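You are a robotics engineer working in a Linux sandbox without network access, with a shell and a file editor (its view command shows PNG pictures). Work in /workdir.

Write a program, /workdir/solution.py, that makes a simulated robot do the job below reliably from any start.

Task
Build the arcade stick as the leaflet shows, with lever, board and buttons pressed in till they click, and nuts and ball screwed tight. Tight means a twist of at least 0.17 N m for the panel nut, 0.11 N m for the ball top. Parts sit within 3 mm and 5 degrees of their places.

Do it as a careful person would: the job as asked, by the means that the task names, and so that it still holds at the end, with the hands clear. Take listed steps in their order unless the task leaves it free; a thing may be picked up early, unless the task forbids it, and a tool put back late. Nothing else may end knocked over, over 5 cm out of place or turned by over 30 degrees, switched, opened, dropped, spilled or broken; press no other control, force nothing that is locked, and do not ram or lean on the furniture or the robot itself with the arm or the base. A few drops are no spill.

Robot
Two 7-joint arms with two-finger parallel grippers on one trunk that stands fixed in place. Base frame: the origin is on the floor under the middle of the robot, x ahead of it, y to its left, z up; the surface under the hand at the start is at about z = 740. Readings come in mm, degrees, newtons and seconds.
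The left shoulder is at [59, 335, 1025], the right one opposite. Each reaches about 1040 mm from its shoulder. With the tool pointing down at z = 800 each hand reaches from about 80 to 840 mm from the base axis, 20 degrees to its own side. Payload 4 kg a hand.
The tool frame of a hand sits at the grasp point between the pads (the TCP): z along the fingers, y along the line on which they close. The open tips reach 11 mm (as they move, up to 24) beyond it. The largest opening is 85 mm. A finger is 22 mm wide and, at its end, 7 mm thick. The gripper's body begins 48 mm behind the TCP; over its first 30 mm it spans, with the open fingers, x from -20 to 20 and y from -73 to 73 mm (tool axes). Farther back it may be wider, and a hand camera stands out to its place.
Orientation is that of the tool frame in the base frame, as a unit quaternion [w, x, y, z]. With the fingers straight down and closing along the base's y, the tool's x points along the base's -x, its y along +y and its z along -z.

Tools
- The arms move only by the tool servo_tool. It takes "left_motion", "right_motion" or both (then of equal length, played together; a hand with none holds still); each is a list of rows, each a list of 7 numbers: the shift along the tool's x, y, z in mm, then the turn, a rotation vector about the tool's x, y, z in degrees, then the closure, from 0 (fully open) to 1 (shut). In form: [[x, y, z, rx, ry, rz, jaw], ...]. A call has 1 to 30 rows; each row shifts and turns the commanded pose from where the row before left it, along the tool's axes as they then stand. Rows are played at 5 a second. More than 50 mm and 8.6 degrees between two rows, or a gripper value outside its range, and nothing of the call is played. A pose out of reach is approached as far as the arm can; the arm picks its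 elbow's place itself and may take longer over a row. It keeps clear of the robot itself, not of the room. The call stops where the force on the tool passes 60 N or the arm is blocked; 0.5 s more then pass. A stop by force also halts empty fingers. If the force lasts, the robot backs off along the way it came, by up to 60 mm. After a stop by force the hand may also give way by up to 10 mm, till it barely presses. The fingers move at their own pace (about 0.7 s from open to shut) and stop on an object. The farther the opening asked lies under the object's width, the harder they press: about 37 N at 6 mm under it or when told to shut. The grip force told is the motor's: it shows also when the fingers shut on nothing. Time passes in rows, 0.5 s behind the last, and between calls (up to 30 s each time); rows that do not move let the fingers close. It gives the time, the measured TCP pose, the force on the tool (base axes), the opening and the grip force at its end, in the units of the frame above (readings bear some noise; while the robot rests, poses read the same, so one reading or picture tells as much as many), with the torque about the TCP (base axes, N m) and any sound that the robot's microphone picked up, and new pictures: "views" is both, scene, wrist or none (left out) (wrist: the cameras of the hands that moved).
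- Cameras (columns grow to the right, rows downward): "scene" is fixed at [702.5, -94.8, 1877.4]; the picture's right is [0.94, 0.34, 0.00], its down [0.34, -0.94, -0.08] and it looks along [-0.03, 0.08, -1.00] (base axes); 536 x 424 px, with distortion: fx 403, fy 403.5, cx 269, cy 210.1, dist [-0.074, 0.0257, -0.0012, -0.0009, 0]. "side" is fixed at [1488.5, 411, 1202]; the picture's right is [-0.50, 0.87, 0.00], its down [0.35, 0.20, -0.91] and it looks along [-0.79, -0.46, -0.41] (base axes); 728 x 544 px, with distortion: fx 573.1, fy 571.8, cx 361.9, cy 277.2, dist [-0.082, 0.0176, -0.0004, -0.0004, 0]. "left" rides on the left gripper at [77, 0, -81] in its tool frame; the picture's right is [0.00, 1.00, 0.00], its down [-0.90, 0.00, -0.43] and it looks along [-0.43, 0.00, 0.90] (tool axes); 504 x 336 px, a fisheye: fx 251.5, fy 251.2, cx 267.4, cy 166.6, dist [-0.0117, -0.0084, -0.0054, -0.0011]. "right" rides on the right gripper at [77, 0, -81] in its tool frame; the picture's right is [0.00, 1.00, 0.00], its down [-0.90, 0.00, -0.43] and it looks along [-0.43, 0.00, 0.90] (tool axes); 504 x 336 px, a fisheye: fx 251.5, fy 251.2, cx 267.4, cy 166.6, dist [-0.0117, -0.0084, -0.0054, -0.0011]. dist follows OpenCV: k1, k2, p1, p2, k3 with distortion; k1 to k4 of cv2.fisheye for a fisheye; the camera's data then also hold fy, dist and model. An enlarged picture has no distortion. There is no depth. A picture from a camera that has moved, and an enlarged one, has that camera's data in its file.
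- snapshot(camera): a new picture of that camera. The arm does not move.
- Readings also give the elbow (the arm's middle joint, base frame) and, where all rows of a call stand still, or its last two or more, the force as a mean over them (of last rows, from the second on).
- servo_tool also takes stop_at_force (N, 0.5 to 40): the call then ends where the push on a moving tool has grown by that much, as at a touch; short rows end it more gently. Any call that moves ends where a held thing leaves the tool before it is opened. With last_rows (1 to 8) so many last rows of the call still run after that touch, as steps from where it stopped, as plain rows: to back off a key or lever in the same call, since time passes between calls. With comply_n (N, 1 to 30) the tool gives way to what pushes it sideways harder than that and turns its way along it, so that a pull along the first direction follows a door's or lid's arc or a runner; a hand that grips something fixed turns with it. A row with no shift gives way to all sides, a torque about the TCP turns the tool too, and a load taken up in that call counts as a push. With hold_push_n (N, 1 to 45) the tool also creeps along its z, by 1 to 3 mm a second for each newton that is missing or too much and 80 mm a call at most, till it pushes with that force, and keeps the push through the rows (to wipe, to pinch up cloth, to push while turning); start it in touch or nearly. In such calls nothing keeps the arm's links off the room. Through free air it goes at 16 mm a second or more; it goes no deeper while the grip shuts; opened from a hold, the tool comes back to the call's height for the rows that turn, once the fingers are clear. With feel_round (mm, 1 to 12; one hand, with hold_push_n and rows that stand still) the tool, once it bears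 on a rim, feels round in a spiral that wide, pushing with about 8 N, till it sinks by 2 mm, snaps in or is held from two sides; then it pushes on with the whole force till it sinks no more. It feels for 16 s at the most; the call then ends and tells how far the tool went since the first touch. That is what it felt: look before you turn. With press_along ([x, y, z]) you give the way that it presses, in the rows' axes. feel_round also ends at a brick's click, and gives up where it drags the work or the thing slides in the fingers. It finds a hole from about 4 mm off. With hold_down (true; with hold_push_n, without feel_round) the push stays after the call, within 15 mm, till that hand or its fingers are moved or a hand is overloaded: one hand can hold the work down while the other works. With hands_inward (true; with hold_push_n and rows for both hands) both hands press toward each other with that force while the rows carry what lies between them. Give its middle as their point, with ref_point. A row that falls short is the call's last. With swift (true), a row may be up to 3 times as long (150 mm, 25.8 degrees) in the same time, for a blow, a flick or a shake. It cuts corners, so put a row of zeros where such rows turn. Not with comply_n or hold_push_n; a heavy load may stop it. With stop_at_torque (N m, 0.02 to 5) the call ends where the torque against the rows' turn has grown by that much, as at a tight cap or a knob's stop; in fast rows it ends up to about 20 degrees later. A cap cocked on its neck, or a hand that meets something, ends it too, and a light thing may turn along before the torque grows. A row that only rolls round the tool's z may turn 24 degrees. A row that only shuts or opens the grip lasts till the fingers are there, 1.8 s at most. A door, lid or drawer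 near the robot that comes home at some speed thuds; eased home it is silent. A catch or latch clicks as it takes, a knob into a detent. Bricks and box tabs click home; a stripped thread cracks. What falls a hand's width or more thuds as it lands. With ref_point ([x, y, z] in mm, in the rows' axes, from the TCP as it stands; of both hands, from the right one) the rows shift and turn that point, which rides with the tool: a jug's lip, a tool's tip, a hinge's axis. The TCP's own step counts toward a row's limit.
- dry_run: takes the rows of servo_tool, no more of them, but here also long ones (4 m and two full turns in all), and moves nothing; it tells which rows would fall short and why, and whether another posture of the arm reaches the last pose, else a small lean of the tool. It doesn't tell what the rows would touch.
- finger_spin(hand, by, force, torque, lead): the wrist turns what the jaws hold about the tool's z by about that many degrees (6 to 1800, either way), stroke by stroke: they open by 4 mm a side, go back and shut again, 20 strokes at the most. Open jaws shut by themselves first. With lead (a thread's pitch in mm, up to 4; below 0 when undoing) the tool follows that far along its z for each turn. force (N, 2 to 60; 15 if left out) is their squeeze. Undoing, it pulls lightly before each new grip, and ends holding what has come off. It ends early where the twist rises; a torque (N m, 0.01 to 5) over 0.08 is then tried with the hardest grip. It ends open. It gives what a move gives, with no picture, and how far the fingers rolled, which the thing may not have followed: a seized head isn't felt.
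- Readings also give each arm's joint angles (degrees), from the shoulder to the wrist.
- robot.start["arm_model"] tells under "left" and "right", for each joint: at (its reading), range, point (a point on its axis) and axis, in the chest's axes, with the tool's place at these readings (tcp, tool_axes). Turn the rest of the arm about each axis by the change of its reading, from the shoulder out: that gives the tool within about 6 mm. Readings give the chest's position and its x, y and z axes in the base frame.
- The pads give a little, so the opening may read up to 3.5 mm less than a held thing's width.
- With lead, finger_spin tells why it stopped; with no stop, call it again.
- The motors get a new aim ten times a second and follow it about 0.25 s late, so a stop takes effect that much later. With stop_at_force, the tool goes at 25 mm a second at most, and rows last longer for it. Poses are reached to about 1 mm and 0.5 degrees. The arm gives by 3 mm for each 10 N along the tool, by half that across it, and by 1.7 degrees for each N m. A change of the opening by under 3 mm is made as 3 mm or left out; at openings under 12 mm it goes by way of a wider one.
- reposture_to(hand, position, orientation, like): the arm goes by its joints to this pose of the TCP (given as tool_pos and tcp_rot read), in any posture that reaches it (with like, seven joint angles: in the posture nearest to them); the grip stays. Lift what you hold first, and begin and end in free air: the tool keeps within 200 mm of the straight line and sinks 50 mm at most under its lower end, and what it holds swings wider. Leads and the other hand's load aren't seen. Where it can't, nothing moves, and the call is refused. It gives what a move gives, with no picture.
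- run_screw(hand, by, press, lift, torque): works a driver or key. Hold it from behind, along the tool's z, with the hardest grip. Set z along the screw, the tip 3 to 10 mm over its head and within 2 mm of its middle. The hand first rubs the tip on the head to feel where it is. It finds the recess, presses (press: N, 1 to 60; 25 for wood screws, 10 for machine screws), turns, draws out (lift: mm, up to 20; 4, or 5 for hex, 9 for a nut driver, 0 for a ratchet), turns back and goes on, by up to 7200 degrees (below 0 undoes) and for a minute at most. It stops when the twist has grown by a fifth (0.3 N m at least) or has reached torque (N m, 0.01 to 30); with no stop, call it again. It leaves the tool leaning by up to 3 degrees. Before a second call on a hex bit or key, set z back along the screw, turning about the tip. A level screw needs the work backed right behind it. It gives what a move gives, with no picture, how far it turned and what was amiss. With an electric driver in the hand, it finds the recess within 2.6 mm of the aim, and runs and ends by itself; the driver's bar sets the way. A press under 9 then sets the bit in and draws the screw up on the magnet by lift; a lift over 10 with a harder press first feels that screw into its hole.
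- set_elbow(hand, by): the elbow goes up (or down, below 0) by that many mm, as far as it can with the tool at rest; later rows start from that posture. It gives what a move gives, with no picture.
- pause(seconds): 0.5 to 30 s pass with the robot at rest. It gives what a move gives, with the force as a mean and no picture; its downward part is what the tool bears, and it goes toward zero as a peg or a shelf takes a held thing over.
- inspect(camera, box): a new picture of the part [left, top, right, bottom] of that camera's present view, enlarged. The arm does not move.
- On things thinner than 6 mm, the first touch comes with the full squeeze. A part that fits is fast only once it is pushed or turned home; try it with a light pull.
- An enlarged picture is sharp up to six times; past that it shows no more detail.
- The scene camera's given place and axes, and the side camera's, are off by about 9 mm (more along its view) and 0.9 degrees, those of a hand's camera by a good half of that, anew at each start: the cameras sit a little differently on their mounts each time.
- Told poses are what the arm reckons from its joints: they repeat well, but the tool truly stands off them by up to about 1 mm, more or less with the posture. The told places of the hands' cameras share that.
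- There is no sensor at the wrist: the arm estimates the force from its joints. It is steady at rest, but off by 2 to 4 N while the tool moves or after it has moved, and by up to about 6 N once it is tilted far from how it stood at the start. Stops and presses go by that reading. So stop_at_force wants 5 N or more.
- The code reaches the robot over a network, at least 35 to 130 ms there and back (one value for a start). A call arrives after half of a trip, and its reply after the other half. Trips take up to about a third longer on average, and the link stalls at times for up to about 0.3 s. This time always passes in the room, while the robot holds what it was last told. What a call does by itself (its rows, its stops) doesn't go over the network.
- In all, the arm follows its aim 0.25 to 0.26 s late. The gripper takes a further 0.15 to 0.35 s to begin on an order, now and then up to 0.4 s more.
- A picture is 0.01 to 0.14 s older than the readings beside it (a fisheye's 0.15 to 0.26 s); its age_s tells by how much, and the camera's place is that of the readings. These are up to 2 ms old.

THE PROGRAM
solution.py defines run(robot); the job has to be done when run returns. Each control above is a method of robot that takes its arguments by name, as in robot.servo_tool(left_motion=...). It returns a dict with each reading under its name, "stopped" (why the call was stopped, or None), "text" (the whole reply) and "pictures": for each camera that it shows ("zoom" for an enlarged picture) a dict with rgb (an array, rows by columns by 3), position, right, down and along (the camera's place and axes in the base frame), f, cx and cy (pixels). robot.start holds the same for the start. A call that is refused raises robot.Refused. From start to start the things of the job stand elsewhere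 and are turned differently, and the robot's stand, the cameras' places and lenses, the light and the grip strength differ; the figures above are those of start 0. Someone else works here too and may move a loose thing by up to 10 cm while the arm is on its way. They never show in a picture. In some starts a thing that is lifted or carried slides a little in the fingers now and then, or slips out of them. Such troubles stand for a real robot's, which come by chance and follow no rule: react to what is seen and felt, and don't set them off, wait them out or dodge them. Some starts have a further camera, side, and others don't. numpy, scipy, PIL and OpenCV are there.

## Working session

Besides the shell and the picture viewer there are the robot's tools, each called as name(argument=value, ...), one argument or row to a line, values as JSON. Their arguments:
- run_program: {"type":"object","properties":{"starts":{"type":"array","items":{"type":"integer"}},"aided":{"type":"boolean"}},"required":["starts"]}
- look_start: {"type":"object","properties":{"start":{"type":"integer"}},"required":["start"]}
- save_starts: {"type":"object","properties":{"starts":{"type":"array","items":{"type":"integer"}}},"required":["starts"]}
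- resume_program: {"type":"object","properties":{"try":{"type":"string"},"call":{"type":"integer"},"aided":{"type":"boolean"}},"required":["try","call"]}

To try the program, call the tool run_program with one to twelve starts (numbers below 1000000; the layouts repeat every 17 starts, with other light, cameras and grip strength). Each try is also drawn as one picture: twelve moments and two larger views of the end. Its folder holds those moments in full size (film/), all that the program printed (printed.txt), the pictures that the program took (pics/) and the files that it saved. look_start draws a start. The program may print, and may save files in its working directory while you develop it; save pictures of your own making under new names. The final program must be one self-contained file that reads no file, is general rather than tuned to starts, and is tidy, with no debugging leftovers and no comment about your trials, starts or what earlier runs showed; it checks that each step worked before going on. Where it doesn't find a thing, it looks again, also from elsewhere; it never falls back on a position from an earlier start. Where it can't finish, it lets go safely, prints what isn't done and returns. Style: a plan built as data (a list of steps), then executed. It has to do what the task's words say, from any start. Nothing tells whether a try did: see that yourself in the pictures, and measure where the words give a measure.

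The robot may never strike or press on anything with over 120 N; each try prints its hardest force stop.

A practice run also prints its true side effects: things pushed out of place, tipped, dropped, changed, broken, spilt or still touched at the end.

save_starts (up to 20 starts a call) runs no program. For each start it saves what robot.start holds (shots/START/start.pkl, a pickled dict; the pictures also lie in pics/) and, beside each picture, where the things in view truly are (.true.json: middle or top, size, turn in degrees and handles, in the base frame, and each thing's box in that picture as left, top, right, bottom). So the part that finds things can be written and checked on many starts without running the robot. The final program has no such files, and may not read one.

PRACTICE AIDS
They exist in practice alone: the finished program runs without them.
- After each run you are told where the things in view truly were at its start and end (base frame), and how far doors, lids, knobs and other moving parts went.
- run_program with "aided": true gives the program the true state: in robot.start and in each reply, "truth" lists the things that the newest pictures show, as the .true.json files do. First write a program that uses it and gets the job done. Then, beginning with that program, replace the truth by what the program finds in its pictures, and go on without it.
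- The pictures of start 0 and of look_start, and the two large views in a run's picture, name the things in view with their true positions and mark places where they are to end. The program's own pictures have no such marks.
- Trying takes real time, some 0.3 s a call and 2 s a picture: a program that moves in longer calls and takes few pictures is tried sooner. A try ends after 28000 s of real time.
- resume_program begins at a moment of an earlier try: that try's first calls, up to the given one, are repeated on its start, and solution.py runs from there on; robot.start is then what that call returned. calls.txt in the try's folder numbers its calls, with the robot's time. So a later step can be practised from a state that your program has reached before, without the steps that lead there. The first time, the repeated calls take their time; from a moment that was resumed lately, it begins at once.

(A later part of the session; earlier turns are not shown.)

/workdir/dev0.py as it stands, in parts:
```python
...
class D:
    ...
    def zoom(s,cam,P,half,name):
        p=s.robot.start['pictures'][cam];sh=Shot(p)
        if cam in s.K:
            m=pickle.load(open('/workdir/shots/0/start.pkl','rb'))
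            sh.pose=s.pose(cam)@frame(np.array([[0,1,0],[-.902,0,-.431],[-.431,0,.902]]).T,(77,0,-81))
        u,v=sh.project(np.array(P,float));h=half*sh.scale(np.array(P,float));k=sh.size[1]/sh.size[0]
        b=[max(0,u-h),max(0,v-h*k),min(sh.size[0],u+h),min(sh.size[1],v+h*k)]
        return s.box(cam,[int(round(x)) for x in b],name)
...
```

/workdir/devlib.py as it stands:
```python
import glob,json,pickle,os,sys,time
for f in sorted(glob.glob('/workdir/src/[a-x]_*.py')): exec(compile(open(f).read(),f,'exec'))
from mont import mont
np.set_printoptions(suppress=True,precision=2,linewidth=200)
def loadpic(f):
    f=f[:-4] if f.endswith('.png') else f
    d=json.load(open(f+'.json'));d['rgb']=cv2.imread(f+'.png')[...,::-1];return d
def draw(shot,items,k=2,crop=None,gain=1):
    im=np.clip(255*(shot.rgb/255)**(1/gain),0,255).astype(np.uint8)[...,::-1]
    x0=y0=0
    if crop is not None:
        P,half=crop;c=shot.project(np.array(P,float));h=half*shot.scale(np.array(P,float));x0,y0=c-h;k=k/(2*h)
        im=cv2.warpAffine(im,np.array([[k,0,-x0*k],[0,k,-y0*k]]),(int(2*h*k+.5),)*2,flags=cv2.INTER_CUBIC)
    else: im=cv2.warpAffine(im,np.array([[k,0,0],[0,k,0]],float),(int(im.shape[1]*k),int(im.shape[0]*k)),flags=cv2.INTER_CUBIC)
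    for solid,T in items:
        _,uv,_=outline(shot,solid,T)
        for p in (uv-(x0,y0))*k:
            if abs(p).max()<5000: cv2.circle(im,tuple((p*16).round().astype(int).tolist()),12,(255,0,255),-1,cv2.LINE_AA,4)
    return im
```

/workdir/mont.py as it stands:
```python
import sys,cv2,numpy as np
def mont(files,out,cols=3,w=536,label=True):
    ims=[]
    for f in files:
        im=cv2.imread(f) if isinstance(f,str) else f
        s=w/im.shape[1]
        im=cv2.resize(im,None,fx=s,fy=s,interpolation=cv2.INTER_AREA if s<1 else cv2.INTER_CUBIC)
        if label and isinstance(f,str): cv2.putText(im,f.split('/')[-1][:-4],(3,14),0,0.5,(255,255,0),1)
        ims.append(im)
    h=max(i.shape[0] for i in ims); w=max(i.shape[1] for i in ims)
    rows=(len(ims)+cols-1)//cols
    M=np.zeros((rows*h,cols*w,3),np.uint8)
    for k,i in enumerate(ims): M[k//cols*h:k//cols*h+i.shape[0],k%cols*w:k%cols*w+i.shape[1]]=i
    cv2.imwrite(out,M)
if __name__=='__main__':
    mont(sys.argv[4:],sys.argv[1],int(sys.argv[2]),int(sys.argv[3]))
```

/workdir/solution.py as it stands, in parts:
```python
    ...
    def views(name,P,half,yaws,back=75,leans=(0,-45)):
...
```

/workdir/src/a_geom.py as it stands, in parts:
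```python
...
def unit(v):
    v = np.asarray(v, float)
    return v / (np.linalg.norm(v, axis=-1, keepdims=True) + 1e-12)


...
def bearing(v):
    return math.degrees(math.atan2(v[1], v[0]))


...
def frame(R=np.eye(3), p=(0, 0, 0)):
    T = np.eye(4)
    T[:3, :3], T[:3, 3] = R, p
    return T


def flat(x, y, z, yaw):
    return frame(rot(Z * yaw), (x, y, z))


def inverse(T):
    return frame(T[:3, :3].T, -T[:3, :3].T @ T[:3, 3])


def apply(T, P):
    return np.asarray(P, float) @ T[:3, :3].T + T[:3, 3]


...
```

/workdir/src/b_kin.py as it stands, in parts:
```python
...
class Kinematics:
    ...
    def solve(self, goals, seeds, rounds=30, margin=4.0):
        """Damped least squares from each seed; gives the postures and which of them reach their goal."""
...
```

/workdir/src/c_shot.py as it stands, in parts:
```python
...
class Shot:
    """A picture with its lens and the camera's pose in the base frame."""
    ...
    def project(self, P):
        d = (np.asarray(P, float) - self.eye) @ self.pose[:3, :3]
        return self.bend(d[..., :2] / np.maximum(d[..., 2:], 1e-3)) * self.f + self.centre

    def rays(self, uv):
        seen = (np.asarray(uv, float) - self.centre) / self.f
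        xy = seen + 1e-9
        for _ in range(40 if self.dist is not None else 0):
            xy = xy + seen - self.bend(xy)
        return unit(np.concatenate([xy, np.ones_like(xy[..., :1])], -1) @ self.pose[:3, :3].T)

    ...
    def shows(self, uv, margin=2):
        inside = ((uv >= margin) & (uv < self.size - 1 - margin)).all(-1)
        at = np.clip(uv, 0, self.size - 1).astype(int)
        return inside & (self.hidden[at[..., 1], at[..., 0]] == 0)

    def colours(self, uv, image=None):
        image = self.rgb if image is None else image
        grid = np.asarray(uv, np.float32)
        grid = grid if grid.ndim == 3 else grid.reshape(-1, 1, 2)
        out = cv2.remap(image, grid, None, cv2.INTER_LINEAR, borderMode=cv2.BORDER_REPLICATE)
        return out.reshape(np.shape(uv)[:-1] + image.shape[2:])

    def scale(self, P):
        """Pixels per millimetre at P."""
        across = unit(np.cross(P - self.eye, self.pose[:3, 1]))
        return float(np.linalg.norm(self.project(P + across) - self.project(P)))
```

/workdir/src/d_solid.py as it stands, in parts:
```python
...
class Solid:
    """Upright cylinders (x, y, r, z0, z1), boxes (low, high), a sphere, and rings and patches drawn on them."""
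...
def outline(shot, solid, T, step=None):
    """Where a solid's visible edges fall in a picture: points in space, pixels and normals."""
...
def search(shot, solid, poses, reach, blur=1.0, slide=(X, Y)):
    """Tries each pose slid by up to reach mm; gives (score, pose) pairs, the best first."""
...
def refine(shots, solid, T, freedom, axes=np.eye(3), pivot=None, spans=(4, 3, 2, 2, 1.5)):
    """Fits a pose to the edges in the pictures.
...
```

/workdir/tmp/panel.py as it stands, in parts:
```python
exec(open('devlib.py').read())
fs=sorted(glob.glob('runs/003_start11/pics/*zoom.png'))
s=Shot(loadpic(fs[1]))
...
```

View /workdir/tmp/a.png

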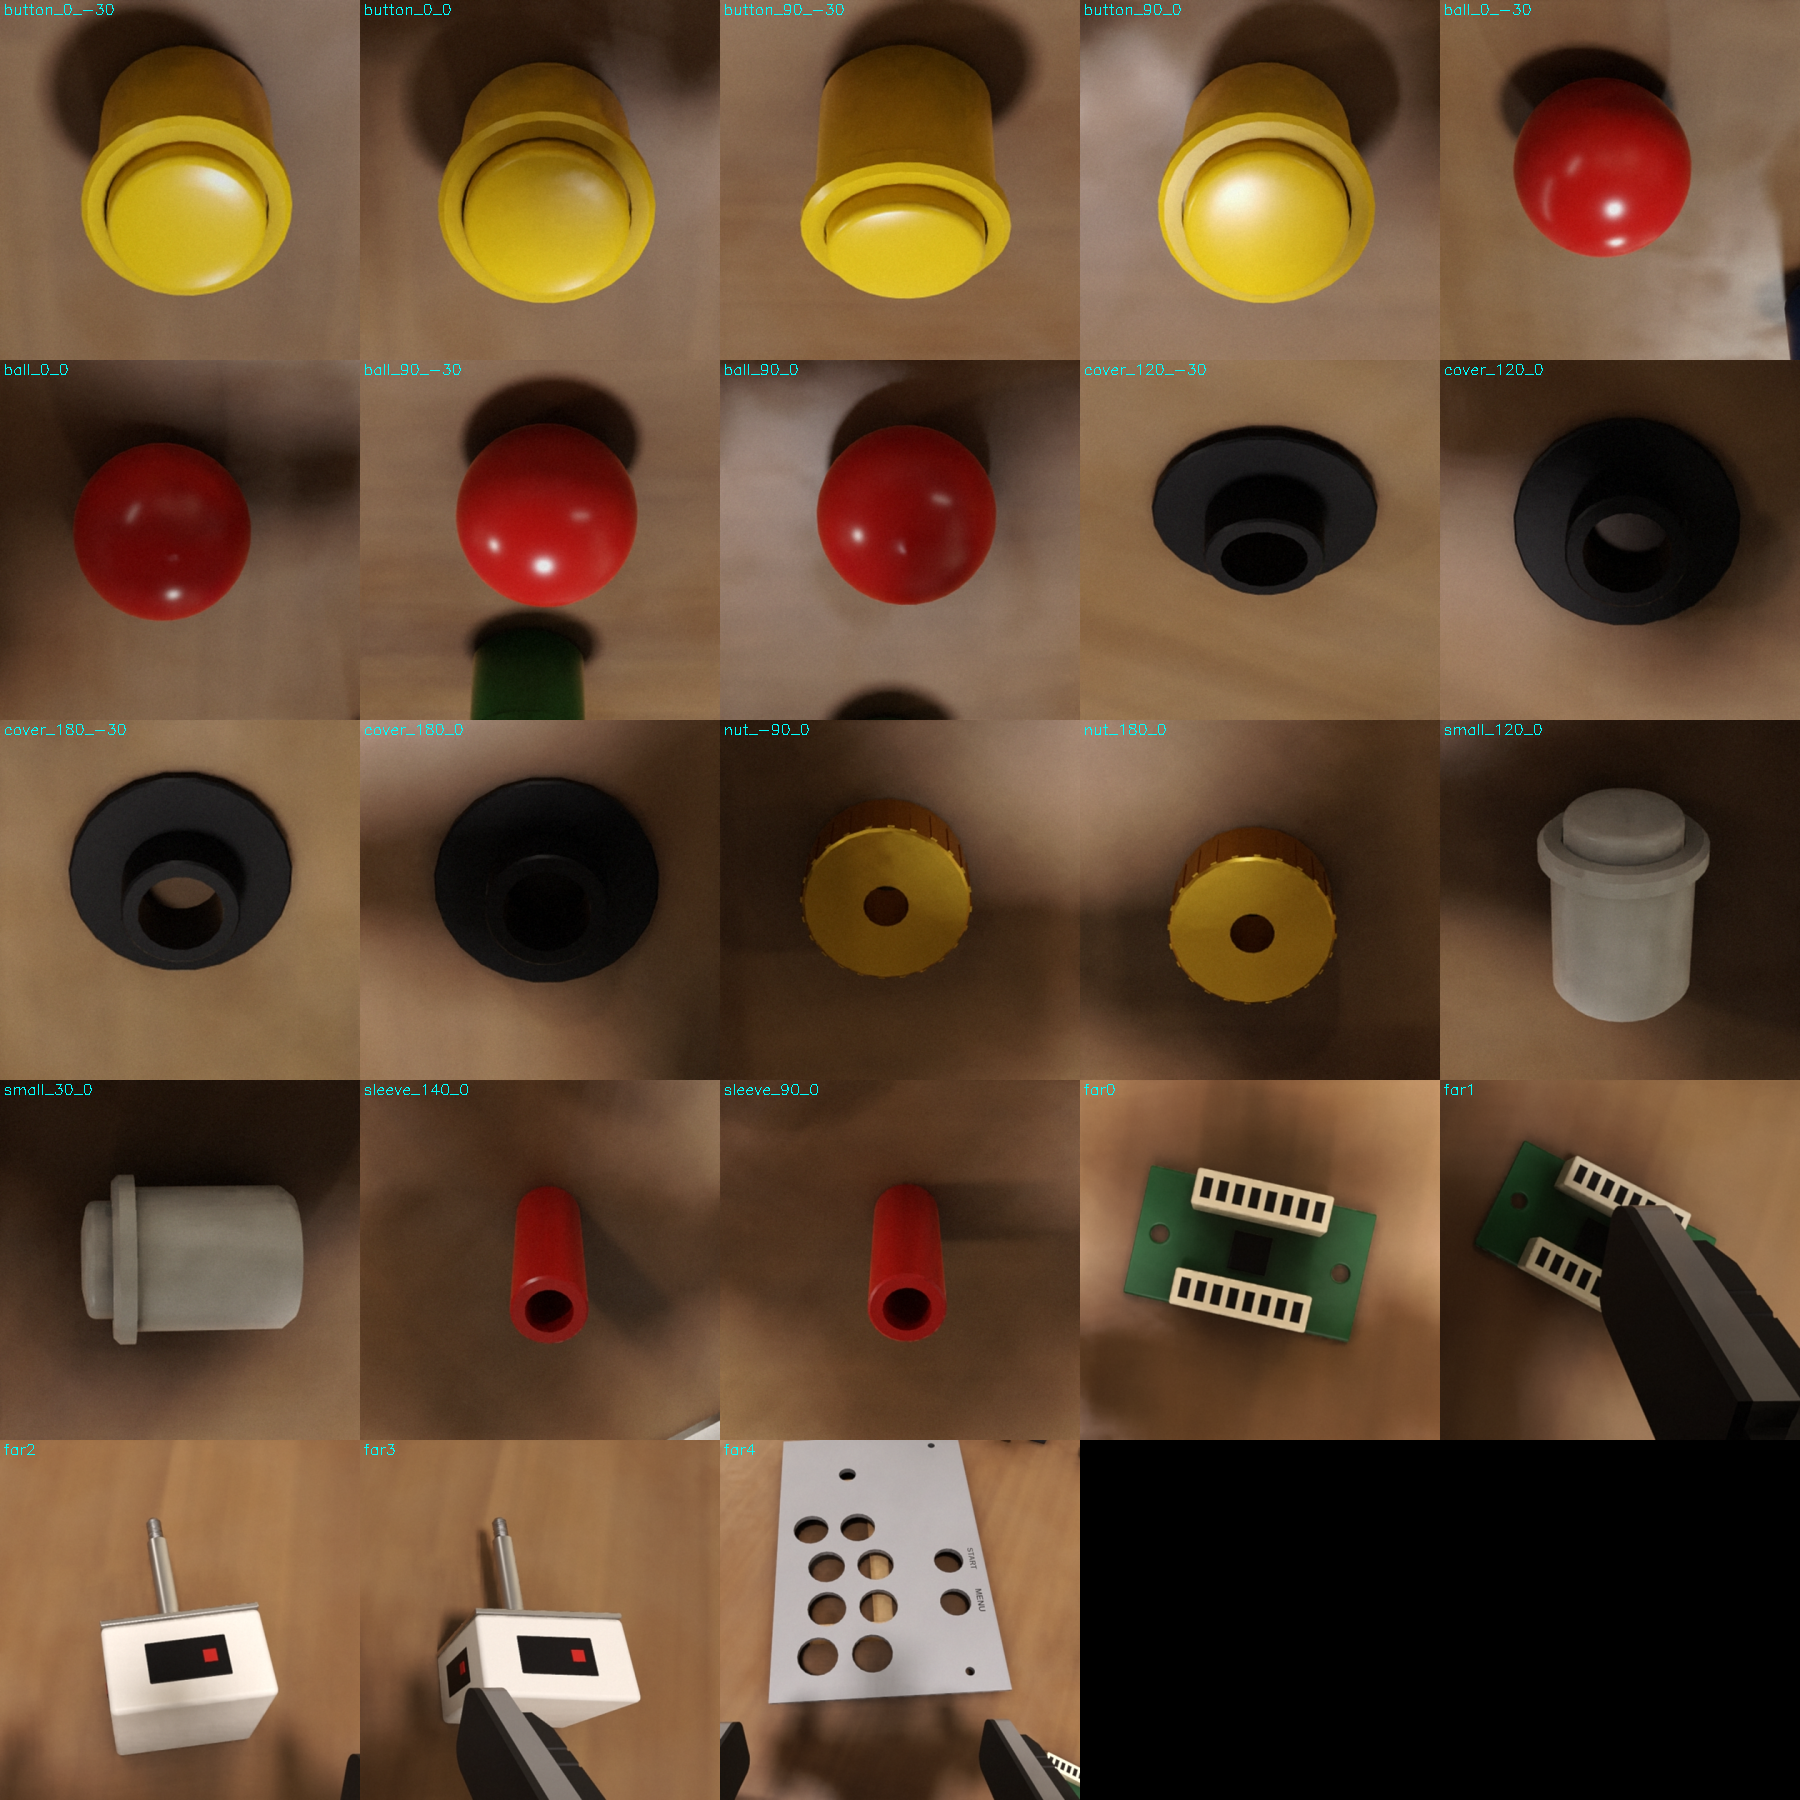

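```bash
cd /workdir; cat > tmp/dims.py <<'EOF'
exec(open('devlib.py').read())
P=pickle.load(open('runs/007_start11/pics.pkl','rb'))
def button(p): return Solid([(0,0,p[0],p[5],p[1]),(0,0,17,p[1],p[2]),(0,0,p[3],p[2],p[4])],rings=[(0,0,p[6],p[7])])
bp=[14.6,26.5,29.2,12.5,32.5,2,16,30]
B=button(bp)
truth=[(367,-156),(417,63),(397,-39),(656,348),(476,255),(491,180),(304,-48),(409,266)]
def calibrate(obs,n):
    def res(x):
        fix=frame(rot(x[3:6]),x[:3]);out=[x[:3]/50,x[3:6]/5]
        for s,i,uv in obs:
            s.pose=s.told@fix;Q=np.array([*x[6+2*i:8+2*i],768.]);out.append((s.project(Q)-uv)/s.scale(Q))
        out.append((x[6:]-np.ravel(truth))/100)
        return np.concatenate(out)
    r=least_squares(res,np.r_[np.zeros(6),np.ravel(truth)],loss='soft_l1',f_scale=.3)
    print(r.x[:6]);print(r.x[6:].reshape(-1,2)-truth);print(r.fun[6:6+2*len(obs)].reshape(-1,2).T)
    return frame(rot(r.x[3:6]),r.x[:3])
fix=np.eye(4)
for it in range(2):
    obs=[];ims=[]
    for k in P:
        if not k.startswith(('spin','button')):continue
        s=Shot(P[k],fix);items=[]
        for i,xy in enumerate(truth):
            T=flat(*xy,740,0);uv=s.project(T[:3,3]+Z*20)
            if not s.shows(uv,20) or (k[0]=='s' and (uv[1]>215 or abs(uv[0]-252)>200)):continue
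            sc,T=search(s,B,[T],12)[0]
            T,sup=refine([s],B,T,[5,5,3,0,0,0])
            items.append((B,T))
            if sup>.5: obs.append((s,i,s.project(apply(T,[0,0,28]))))
            if it: print(k,i,round(sc,2),round(sup,2),T[:3,3]-(*xy,740))
        ims.append(draw(s,items,2))
    fix=calibrate(obs,8)
mont(ims,'tmp/a.png',4,480)
pickle.dump(fix,open('tmp/fix11.pkl','wb'))
EOF
time python3 tmp/dims.py
```

```text
[ 1.13  0.22  6.14 -0.31 -0.17  0.13]
[[ 0.    0.  ]
 [ 0.13  1.18]
 [-0.28  1.49]
 [ 3.23  0.29]
 [ 1.79 -0.2 ]
 [ 1.25  0.09]
 [-0.09  2.73]
 [ 1.61  0.57]]
[[ 0.03 -0.1  -0.11  0.11 -0.07  0.    0.03 -0.06  0.2   0.    0.37 -0.46 -0.13  0.11 -0.07 -0.29  0.1   0.24]
 [ 0.08 -0.39 -0.24  0.35  0.04  0.    0.27 -0.38  0.21  0.07 -0.44 -0.05 -0.14  0.41  0.07 -0.09 -0.07  0.1 ]]
spin-135 1 0.81 0.56 [ 0.37  1.09 -2.04]
spin-135 5 0.72 0.72 [ 1.78  1.22 -0.53]
spin-135 7 0.72 0.71 [ 1.93  1.44 -0.62]
spin-45 1 0.83 0.68 [ 0.2   1.08 -0.14]
spin-45 2 0.74 0.59 [-0.21  1.42 -0.31]
spin-45 4 0.72 0.63 [ 2.15  0.   -0.49]
spin-45 5 0.76 0.67 [ 0.91  0.34 -0.39]
spin45 1 0.79 0.66 [-0.24  0.82 -0.78]
spin45 5 0.73 0.66 [ 1.21 -0.52 -0.05]
spin45 7 0.82 0.68 [ 1.47  0.47 -0.68]
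spin135 1 0.76 0.67 [-0.12  0.99 -0.24]
spin135 2 0.72 0.73 [-0.18  0.8  -0.6 ]
spin135 4 0.7 0.74 [ 2.13  0.1  -0.45]
spin135 5 0.73 0.62 [ 1.03  0.05 -0.21]
spin135 6 0.8 0.73 [-0.89  2.02 -0.54]
button_0_0 3 0.73 0.36 [-0.62 -0.35  0.21]
button_0_-30 3 0.75 0.33 [-0.56 -0.32 -0.24]
button_90_0 3 0.81 0.3 [ 0.98 -0.61  0.73]
button_90_-30 3 0.69 0.3 [0.86 0.22 0.9 ]
[ 1.72  1.46  3.5  -0.1  -0.29  0.14]
[[ 0.    0.  ]
 [-0.33  0.53]
 [-0.93 -0.29]
 [ 0.    0.  ]
 [ 2.56  1.34]
 [ 1.53  0.74]
 [-2.7   0.48]
 [ 1.41  2.15]]
[[ 0.05 -0.2   0.08  0.01  0.07 -0.07 -0.02  0.06 -0.63  0.07  0.19  0.06 -0.09  0.03  0.  ]
 [-0.02 -0.68 -0.1   0.16 -0.    0.26 -0.08  0.15 -0.22 -0.11  0.13 -0.03  0.17  0.03  0.  ]]
real	0m2.488s
user	0m2.574s
sys	0m0.164s
```

View /workdir/tmp/a.png

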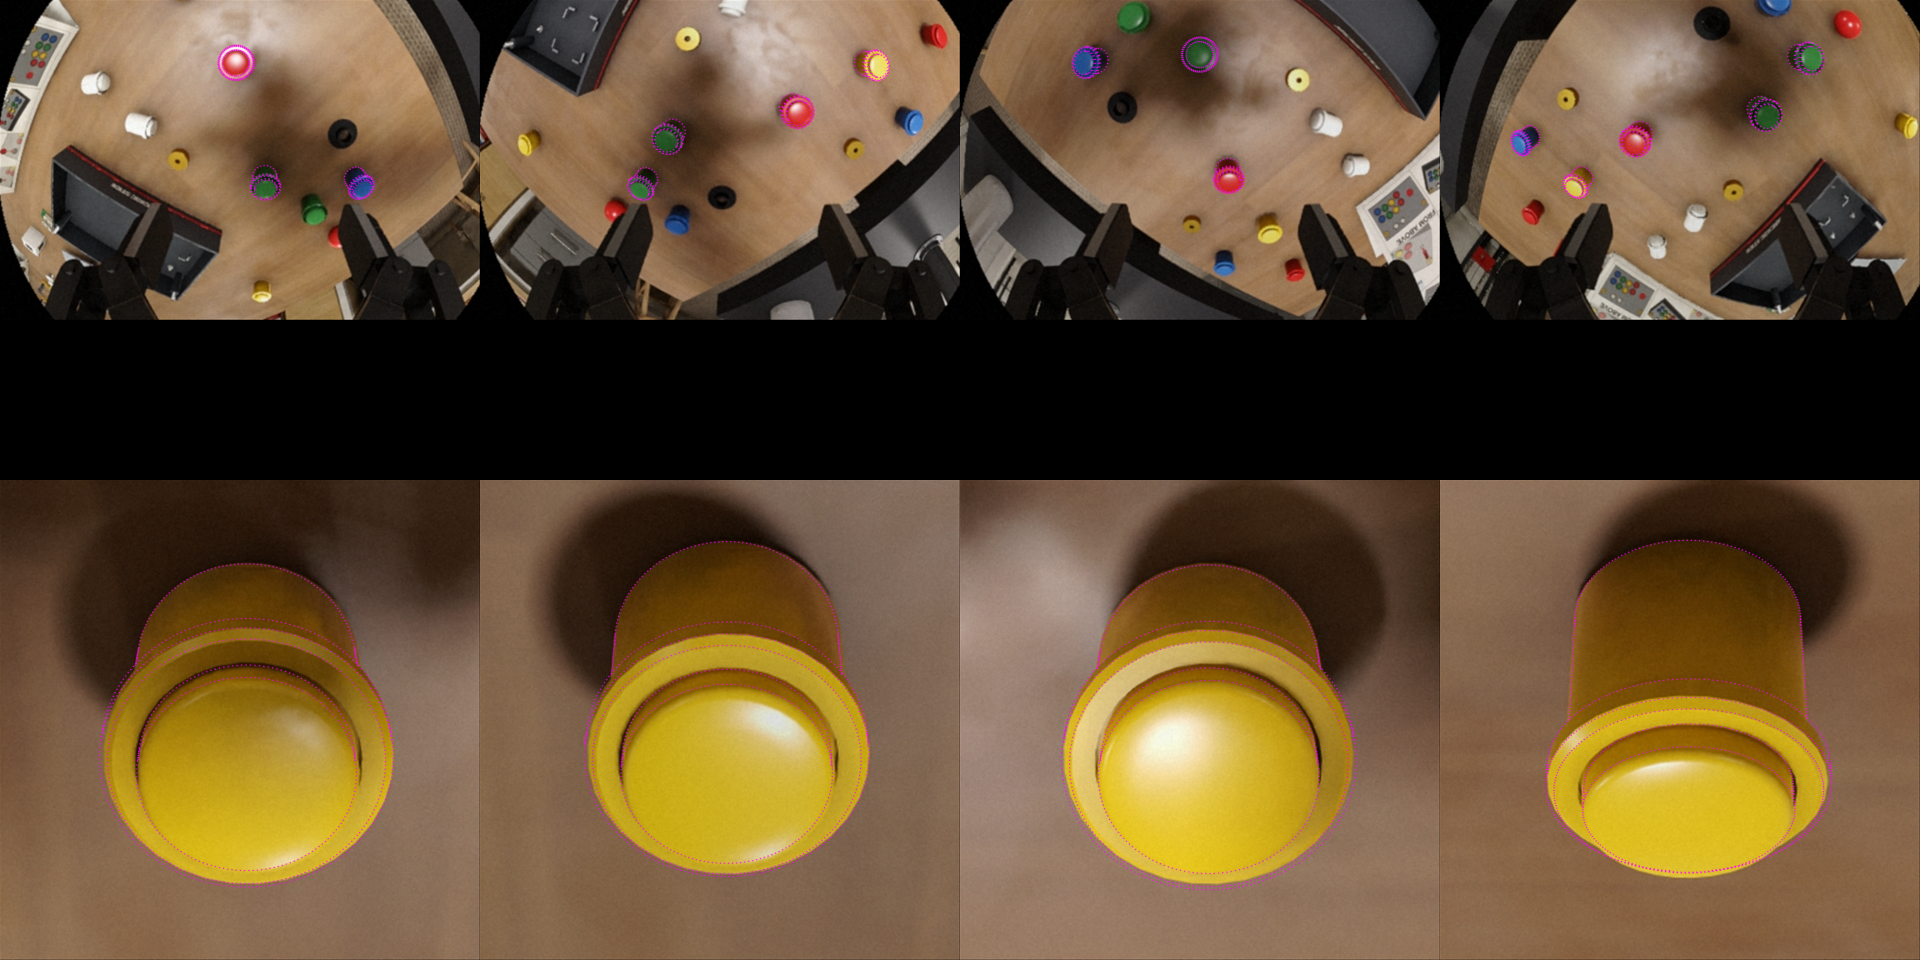

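```bash
cd /workdir; cat >> devlib.py <<'EOF'
def sharp(shot,solid,T,step=.5):
    _,uv,n=outline(shot,solid,T,step)
    ok=shot.shows(uv);uv,n=uv[ok],n[ok]
    a=shot.colours(uv+n*.8,shot.smooth);b=shot.colours(uv-n*.8,shot.smooth)
    g=np.linalg.norm(a-b,axis=1)/(1+.011*(a+b).mean(1))
    return (g/(g+5)).mean()
def fitdims(make,p,views,free,steps=(.8,.4,.2,.1),fixed=(),step=.5,shared=False):
    p=np.array(p,float)
    for h in steps:
        for rep in range(2):
            S=make(p)
            if shared:
                T=refine([s for s,_ in views],S,views[0][1],free)[0];views=[(s,T) for s,_ in views]
            else: views=[(s,refine([s],S,T,free)[0]) for s,T in views]
            for i in range(len(p)):
                if i in fixed: continue
                c=[]
                for k in (0,-2,-1,1,2):
                    q=p.copy();q[i]+=k*h;S=make(q);c.append((sum(sharp(s,S,T,step) for s,T in views),-abs(k),q[i]))
                p[i]=max(c)[2]
    print('dims',p,[T[:3,3] for _,T in views]);return p,views
EOF
cat > tmp/dims2.py <<'EOF'
exec(open('devlib.py').read())
P=pickle.load(open('runs/007_start11/pics.pkl','rb'));fix=pickle.load(open('tmp/fix11.pkl','rb'))
ims=[]
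def do(pre,make,p,poses,free,fixed=(),reach=12,show=2):
    V=[]
    for k in P:
        if k.startswith(pre):
            s=Shot(P[k],fix if not k.startswith('far') else np.eye(4));V.append((s,search(s,make(p),poses,reach)[0][1]))
    print(pre);p,V=fitdims(make,p,V,free,fixed=fixed)
    ims.extend(draw(s,[(make(p),T)],1,gain=1.4) for s,T in V[:show])
do('button',lambda p:Solid([(0,0,p[0],p[5],p[1]),(0,0,17,p[1],p[2]),(0,0,p[3],p[7],p[4])],rings=[(0,0,p[6],p[7])]),[14.6,27.3,29.5,12.5,32.5,2,16.2,30],[flat(657,348,740,0)],[5,5,3,0,0,0],fixed=(7,))
do('ball',lambda p:Solid(sphere=p[0]),[16],[flat(480,325,756,0)],[5,5,0,0,0,0],reach=20,show=1)
do('cover',lambda p:Solid([(0,0,19,0,p[0]),(0,0,p[1],p[0],p[2])],rings=[(0,0,p[3],p[2])]),[1.5,9.7,11.5,7.2],[flat(387,206,740,0)],[5,5,1,0,0,0])
do('nut',lambda p:Solid([(0,0,p[0],0,p[1])],rings=[(0,0,p[2],p[1])]),[12,10,3.2],[flat(545,92,740,0)],[5,5,0,0,0,0],reach=18,show=1)
do('sleeve',lambda p:Solid([(0,0,p[0],0,p[1])],rings=[(0,0,p[2],p[1])]),[7,41,4.3],[flat(439,-189,740,0)],[5,5,0,0,0,0],show=1)
lying=lambda a:flat(542,30,753,a)@frame(rot(Y*85))@frame(p=(0,0,-17))
do('small',lambda p:Solid([(0,0,p[0],p[5],p[1]),(0,0,14,p[1],p[2]),(0,0,p[3],p[7],p[4])],rings=[(0,0,p[6],p[7]),(0,0,p[8],0)]),[11.6,27.3,29.5,9.5,32.5,2,13.2,30,10],[lying(a) for a in range(90,150,4)],[5,5,2,3,3,5],fixed=(7,))
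for k in list(P):
    if k in('far0','far1'): P['farb'+k]=P[k]
    if k in('far2','far3'): P['farl'+k]=P[k]
do('farb',lambda p:Solid(boxes=[((-30,-17,0),(30,17,p[0])),((-p[1],p[2],p[0]),(p[1],p[3],p[4])),((-p[1],-p[3],p[0]),(p[1],-p[2],p[4]))],rings=[(p[5],0,p[6],p[0]),(-p[5],0,p[6],p[0])],patches=[((-p[7],-p[7],3),(p[7],p[7],3))]),[1.6,17,8.5,17,12.6,24,2.5,5],[flat(890,-39,740,a) for a in range(81,94,2)],[5,5,5,1,1,3])
def lever(p):
    return Solid([(0,0,p[2],p[1],p[3]),(0,0,p[4],p[3],p[5]),(0,0,3,p[5],p[6])],[((-26,-26,0),(26,26,p[0])),((-26,-26,p[0]),(26,26,p[1]))],patches=[q for s in(-26,26) for q in (((-p[7],s,p[8]),(p[7],s,p[9])),((s,-p[7],p[8]),(s,p[7],p[9])))])
do('farl',lever,[32,33.5,10,36,4,78,87,13,9,23],[flat(1028,-59,766,a)@frame(rot(Y*90))@frame(p=(0,0,-44)) for a in range(9,26,2)],[5,5,5,1,1,3],reach=20)
mont(ims,'tmp/a.png',5,400)
EOF
time python3 tmp/dims2.py
```

```text
button
dims [15.  28.9 28.9 13.4 30.5  1.6 16.  30. ] [array([654.77, 347.18, 740.59]), array([655.38, 347.34, 739.54]), array([657.15, 346.66, 740.38]), array([656.91, 347.09, 740.44])]
ball
dims [16.6] [array([478.35, 329.47, 756.  ]), array([478.22, 328.11, 756.  ]), array([480.98, 327.23, 756.  ]), array([482.3 , 328.73, 756.  ])]
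cover
dims [ 1.7  9.6 11.3  7.1] [array([388.04, 207.21, 742.38]), array([386.75, 206.31, 742.02]), array([388.44, 206.27, 742.38]), array([387.5 , 206.9 , 741.81])]
nut
dims [12.8  9.8  3.4] [array([547.01,  93.42, 740.  ]), array([550.61,  91.11, 740.  ])]
sleeve
dims [ 7.  40.6  4.3] [array([ 440.33, -190.48,  740.  ]), array([ 441.68, -189.15,  740.  ])]
small
dims [11.6 27.3 31.1 11.1 30.9  1.2 13.2 30.   6.8] [array([549.49,  12.36, 751.68]), array([551.35,  13.67, 752.13])]
farb
dims [ 3.3 17.   8.  17.1 13.9 24.2  2.4  5. ] [array([893.61, -37.07, 742.6 ]), array([892.58, -37.14, 743.29])]
farl
dims [32.  31.9 10.8 38.8  3.8 76.8 85.4 12.6  9.  24. ] [array([988.07, -69.62, 771.05]), array([992.99, -75.46, 759.27])]
real	0m9.807s
user	0m9.943s
sys	0m0.072s
```

View /workdir/tmp/a.png

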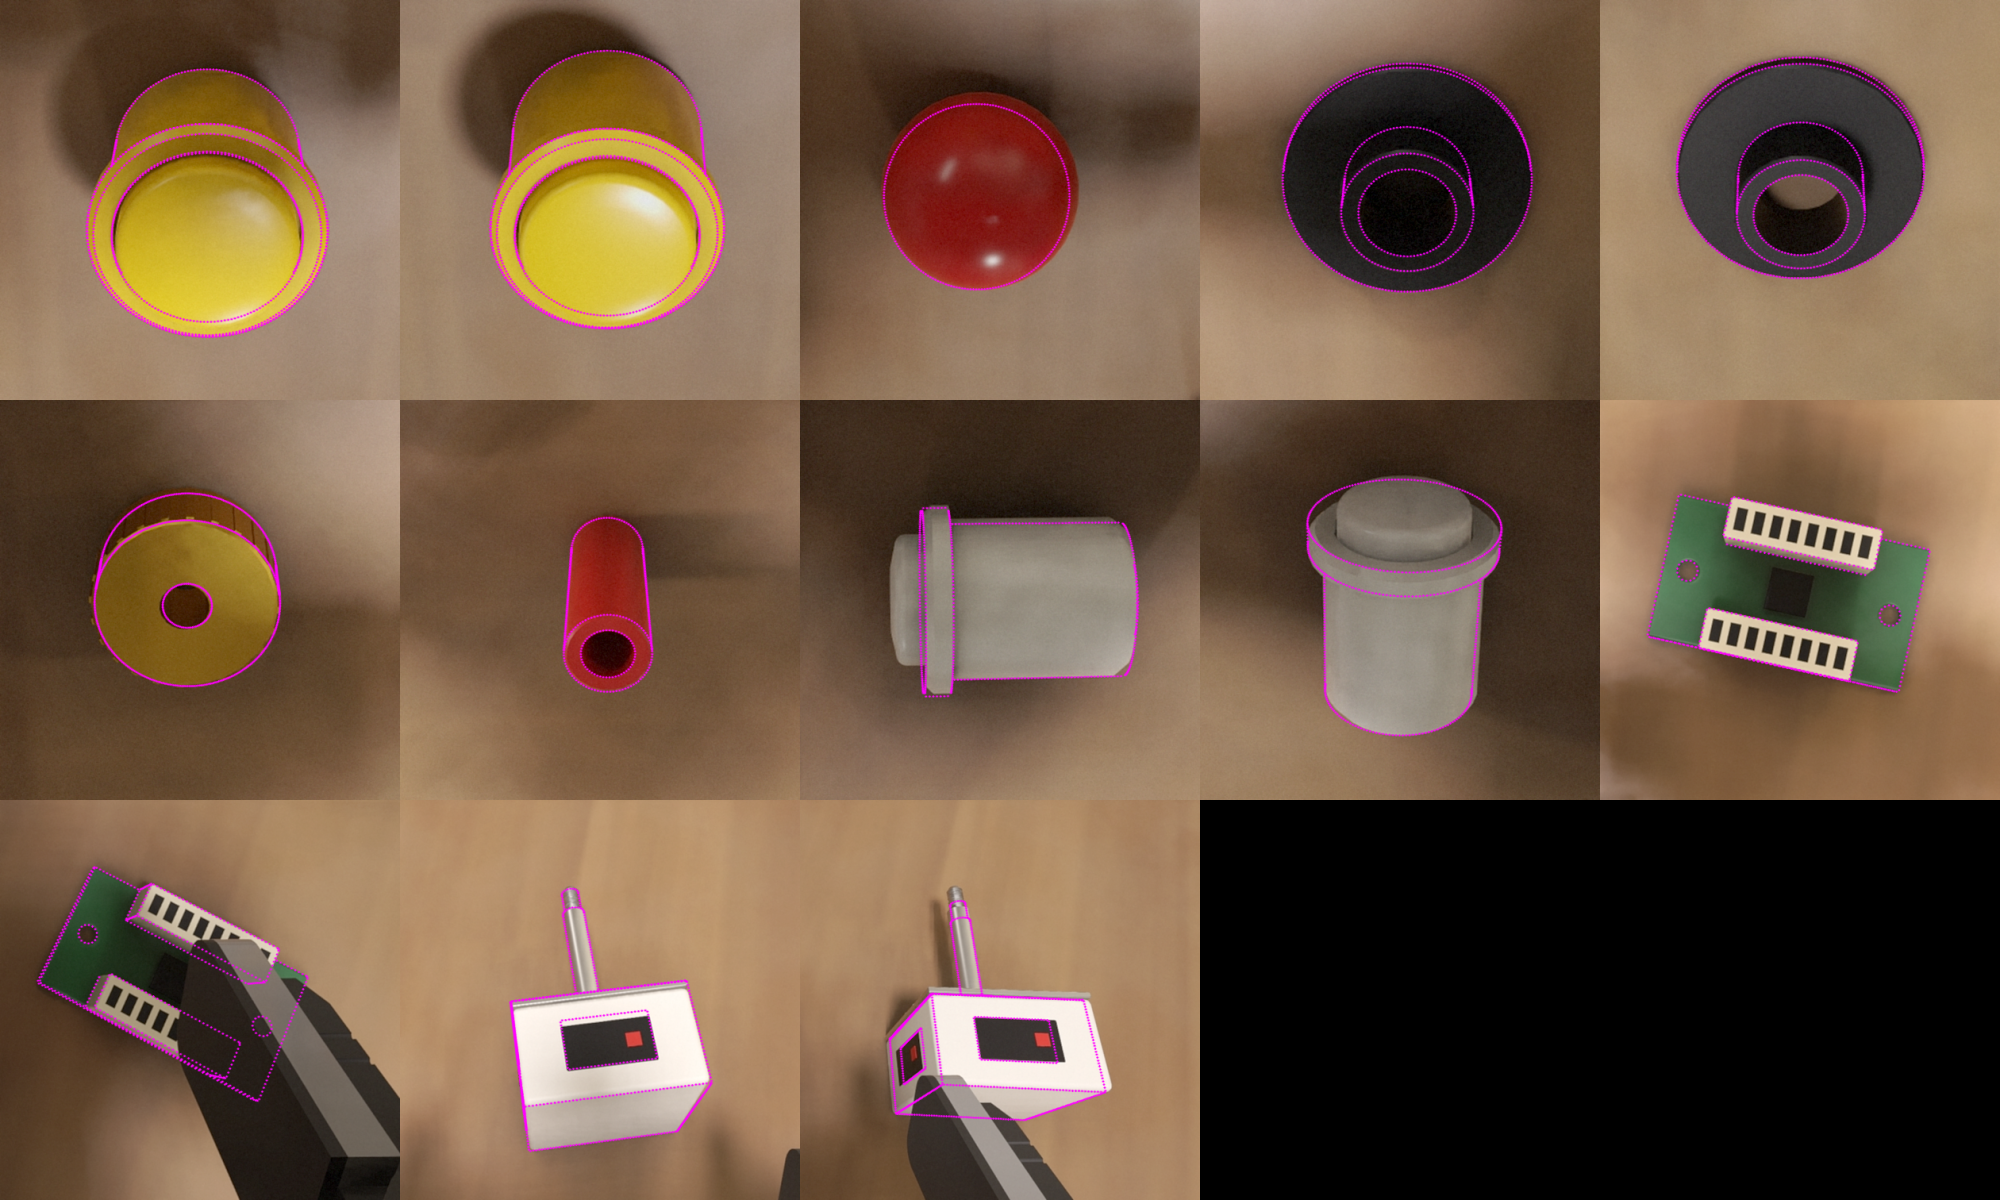

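```bash
cd /workdir; cat > tmp/dims3.py <<'EOF'
exec(open('devlib.py').read())
P=pickle.load(open('runs/006_start11/pics.pkl','rb'));fix=pickle.load(open('tmp/fix11.pkl','rb'))
S=[Shot(P[f'casez{k}'],fix) for k in range(4)];W=[Shot(P[f'case{k}'],fix) for k in range(4)]
def rim(p): return Solid(patches=[((-130,-85,p[0]),(130,85,p[0])),((-130+p[1],-85+p[1],p[0]),(130-p[1],85-p[1],p[0]))])
T=flat(709,97,740,-77)
for H in (44,46,48,50,52):
    T1=refine(W+S,rim([H,3]),T,[3,3,0,0,0,2],spans=(8,6,4,3,2,2));print(H,T1[0][:3,3],bearing(T1[0][:3,0]),T1[1])
# triangulate hand-picked points (600-px montage coordinates)
k=504/600
def tri(obs):
    A=np.zeros((3,3));b=np.zeros(3)
    for i,uv in obs:
        d=S[i].rays(np.array(uv)*k);M=np.eye(3)-np.outer(d,d);A+=M;b+=M@S[i].eye
    return np.linalg.solve(A,b)
T=refine(W+S,rim([48,3]),T,[3,3,0,0,0,2],spans=(8,6,4,3,2,2))[0]
for n,o in dict(pegAtip=[(0,(246,197)),(1,(350,428)),(2,(421,244)),(3,(183,351))],pegBtip=[(0,(408,157)),(1,(210,456)),(2,(440,399)),(3,(137,235))],
  pegAbase=[(0,(246,195)),(1,(350,420)),(2,(418,245)),(3,(184,343))],pegBbase=[(0,(405,156)),(1,(212,449)),(2,(437,398)),(3,(139,225))],
  studtip=[(0,(108,173)),(1,(451,543)),(2,(521,86)),(3,(131,536))],post=[(1,(442,511)),(2,(497,117)),(3,(139,494))],corner=[(0,(29,62)),(1,(500,570)),(3,(72,535))],
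  brk=[(0,(377,292)),(1,(229,340)),(2,(324,375)),(3,(294,220))]).items():
    print(n,apply(inverse(T),tri(o)))
ims=[]
for s,z in((S[0],8),(S[1],8),(S[0],11),(S[1],11)):
    xs=np.arange(-132,-32,.2);ys=np.arange(88,-62,-.2);G=np.stack([*np.meshgrid(xs,ys),np.full((len(ys),len(xs)),z)],-1)
    im=(255*(s.colours(s.project(apply(T,G)))/255)**.6).astype(np.uint8)[...,::-1].copy()
    for x in range(-130,-32,10):
        for y in range(-60,88,10): cv2.circle(im,(int((x+132)*5),int((88-y)*5)),1,(0,255,255) if (x,y)!=(-80,0) else (0,0,255),-1)
    ims.append(im)
mont(ims,'tmp/a.png',4,500)
EOF
time python3 tmp/dims3.py
```

```text
44 [708.39  99.02 740.  ] -77.00221967903614 0.3733402739537445
46 [708.39  98.31 740.  ] -76.92827210857918 0.39042372542056597
48 [708.1   97.51 740.  ] -77.05164092036999 0.49940258778050295
50 [708.58  97.07 740.  ] -76.85234849651103 0.600349975697214
52 [708.64  96.78 740.  ] -76.96169947970594 0.5632884929889672
pegAtip [-92.65  42.09  20.64]
pegBtip [-45.12  42.1   21.11]
pegAbase [-93.11  42.1   16.19]
pegBbase [-45.26  42.21  16.21]
studtip [-114.44   58.35   67.34]
post [-114.27   58.06   53.04]
corner [-128.86   84.19   52.07]
brk [-60.61   3.2    9.06]
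real	0m1.259s
user	0m1.293s
sys	0m0.144s
```

View /workdir/tmp/a.png

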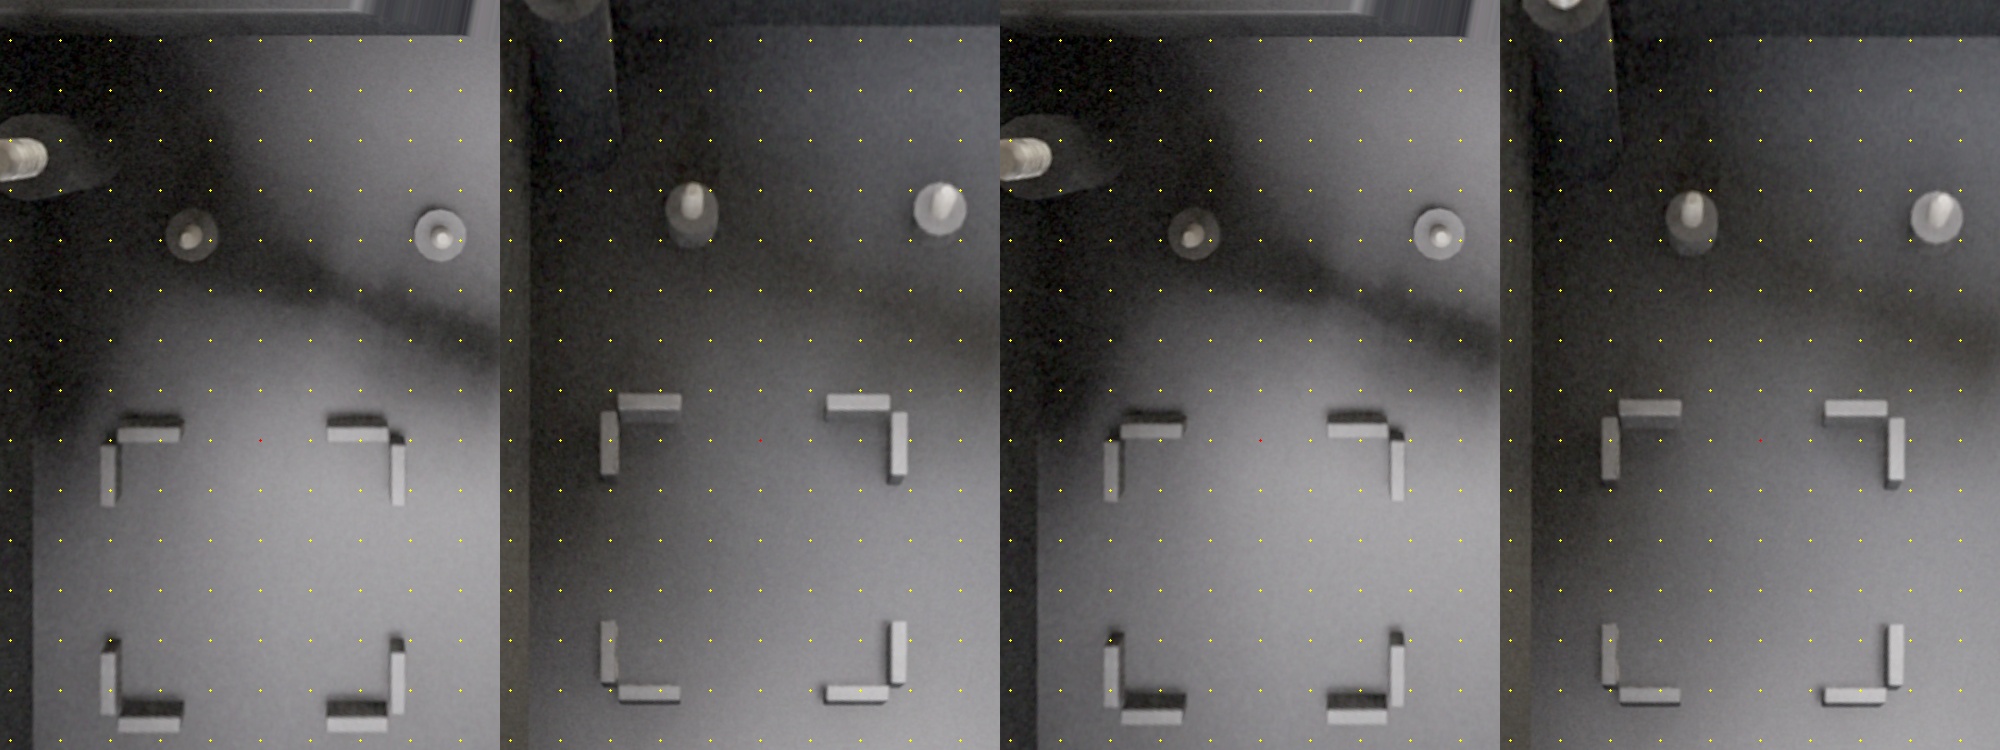

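```bash
cd /workdir; cat > tmp/dims4.py <<'EOF'
exec(open('devlib.py').read())
P=pickle.load(open('runs/007_start11/pics.pkl','rb'));fix=pickle.load(open('tmp/fix11.pkl','rb'))
def cut(s,o,u,v,xr,yr,k,g):
    xs=np.arange(*xr,1/k);ys=np.arange(*yr,1/k)[::-1];A,B=np.meshgrid(xs,ys)
    im=(255*(s.colours(s.project(o+A[...,None]*u+B[...,None]*v))/255)**.6).astype(np.uint8)[...,::-1].copy()
    for x in range(-100,100,g):
        for y in range(-100,100,g): cv2.circle(im,(int((x-xr[0])*k),int((yr[1]-y)*k)),1,(0,255,255) if x%10 or y%10 else (0,0,255),-1)
    return im
ims=[]
s=Shot(P['small_30_0'],fix);S=Solid([(0,0,11.85,1.5,27),(0,0,14,27,29.3),(0,0,9.8,30,33)])
lying=lambda a:flat(542,30,753,a)@frame(rot(Y*85))@frame(p=(0,0,-17))
T=search(s,S,[lying(a) for a in range(110,130,2)],10)[0][1];T=refine([s],S,T,[5,5,1,1,1,5])[0]
a=T[:3,2];ims.append(cut(s,T[:3,3],unit(np.cross(a,s.eye-T[:3,3])),a,(-20,20),(-3,37),16,2))
fs=sorted(glob.glob('runs/003_start11/pics/*zoom.png'))
s=Shot(loadpic(fs[-2]));B=Solid([(0,0,14.85,1.5,27),(0,0,17,27,29.3),(0,0,12.7,30,33)])
T=search(s,B,[flat(367,-156,740,0)],30,slide=(unit(np.cross(Z,s.eye-(367,-156,740))),Z))[0][1];T=refine([s],B,T,[2,2,2,1,1,0])[0]
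a=T[:3,2];ims.append(cut(s,T[:3,3],unit(np.cross(a,s.eye-T[:3,3])),a,(-20,20),(-3,37),16,2))
s=Shot(P['far2']);L=Solid([(0,0,4,34,78),(0,0,3,78,87)],[((-26,-26,0),(26,26,33.5))])
T=search(s,L,[flat(1028,-59,766,a)@frame(rot(Y*90))@frame(p=(0,0,-44)) for a in range(9,26,2)],20)[0][1];T=refine([s],L,T,[5,5,5,1,1,3])[0];print(T[:3,3])
ims.append(cut(s,T[:3,3]+26*Z,T[:3,1],T[:3,2],(-32,32),(-10,54),10,2))
ims.append(cut(s,T[:3,3],T[:3,1],T[:3,2],(-20,20),(52,92),16,2))
mont(ims,'tmp/a.png',4,500)
EOF
python3 tmp/dims4.py
```

```text
[989.38 -69.52 766.67]
```

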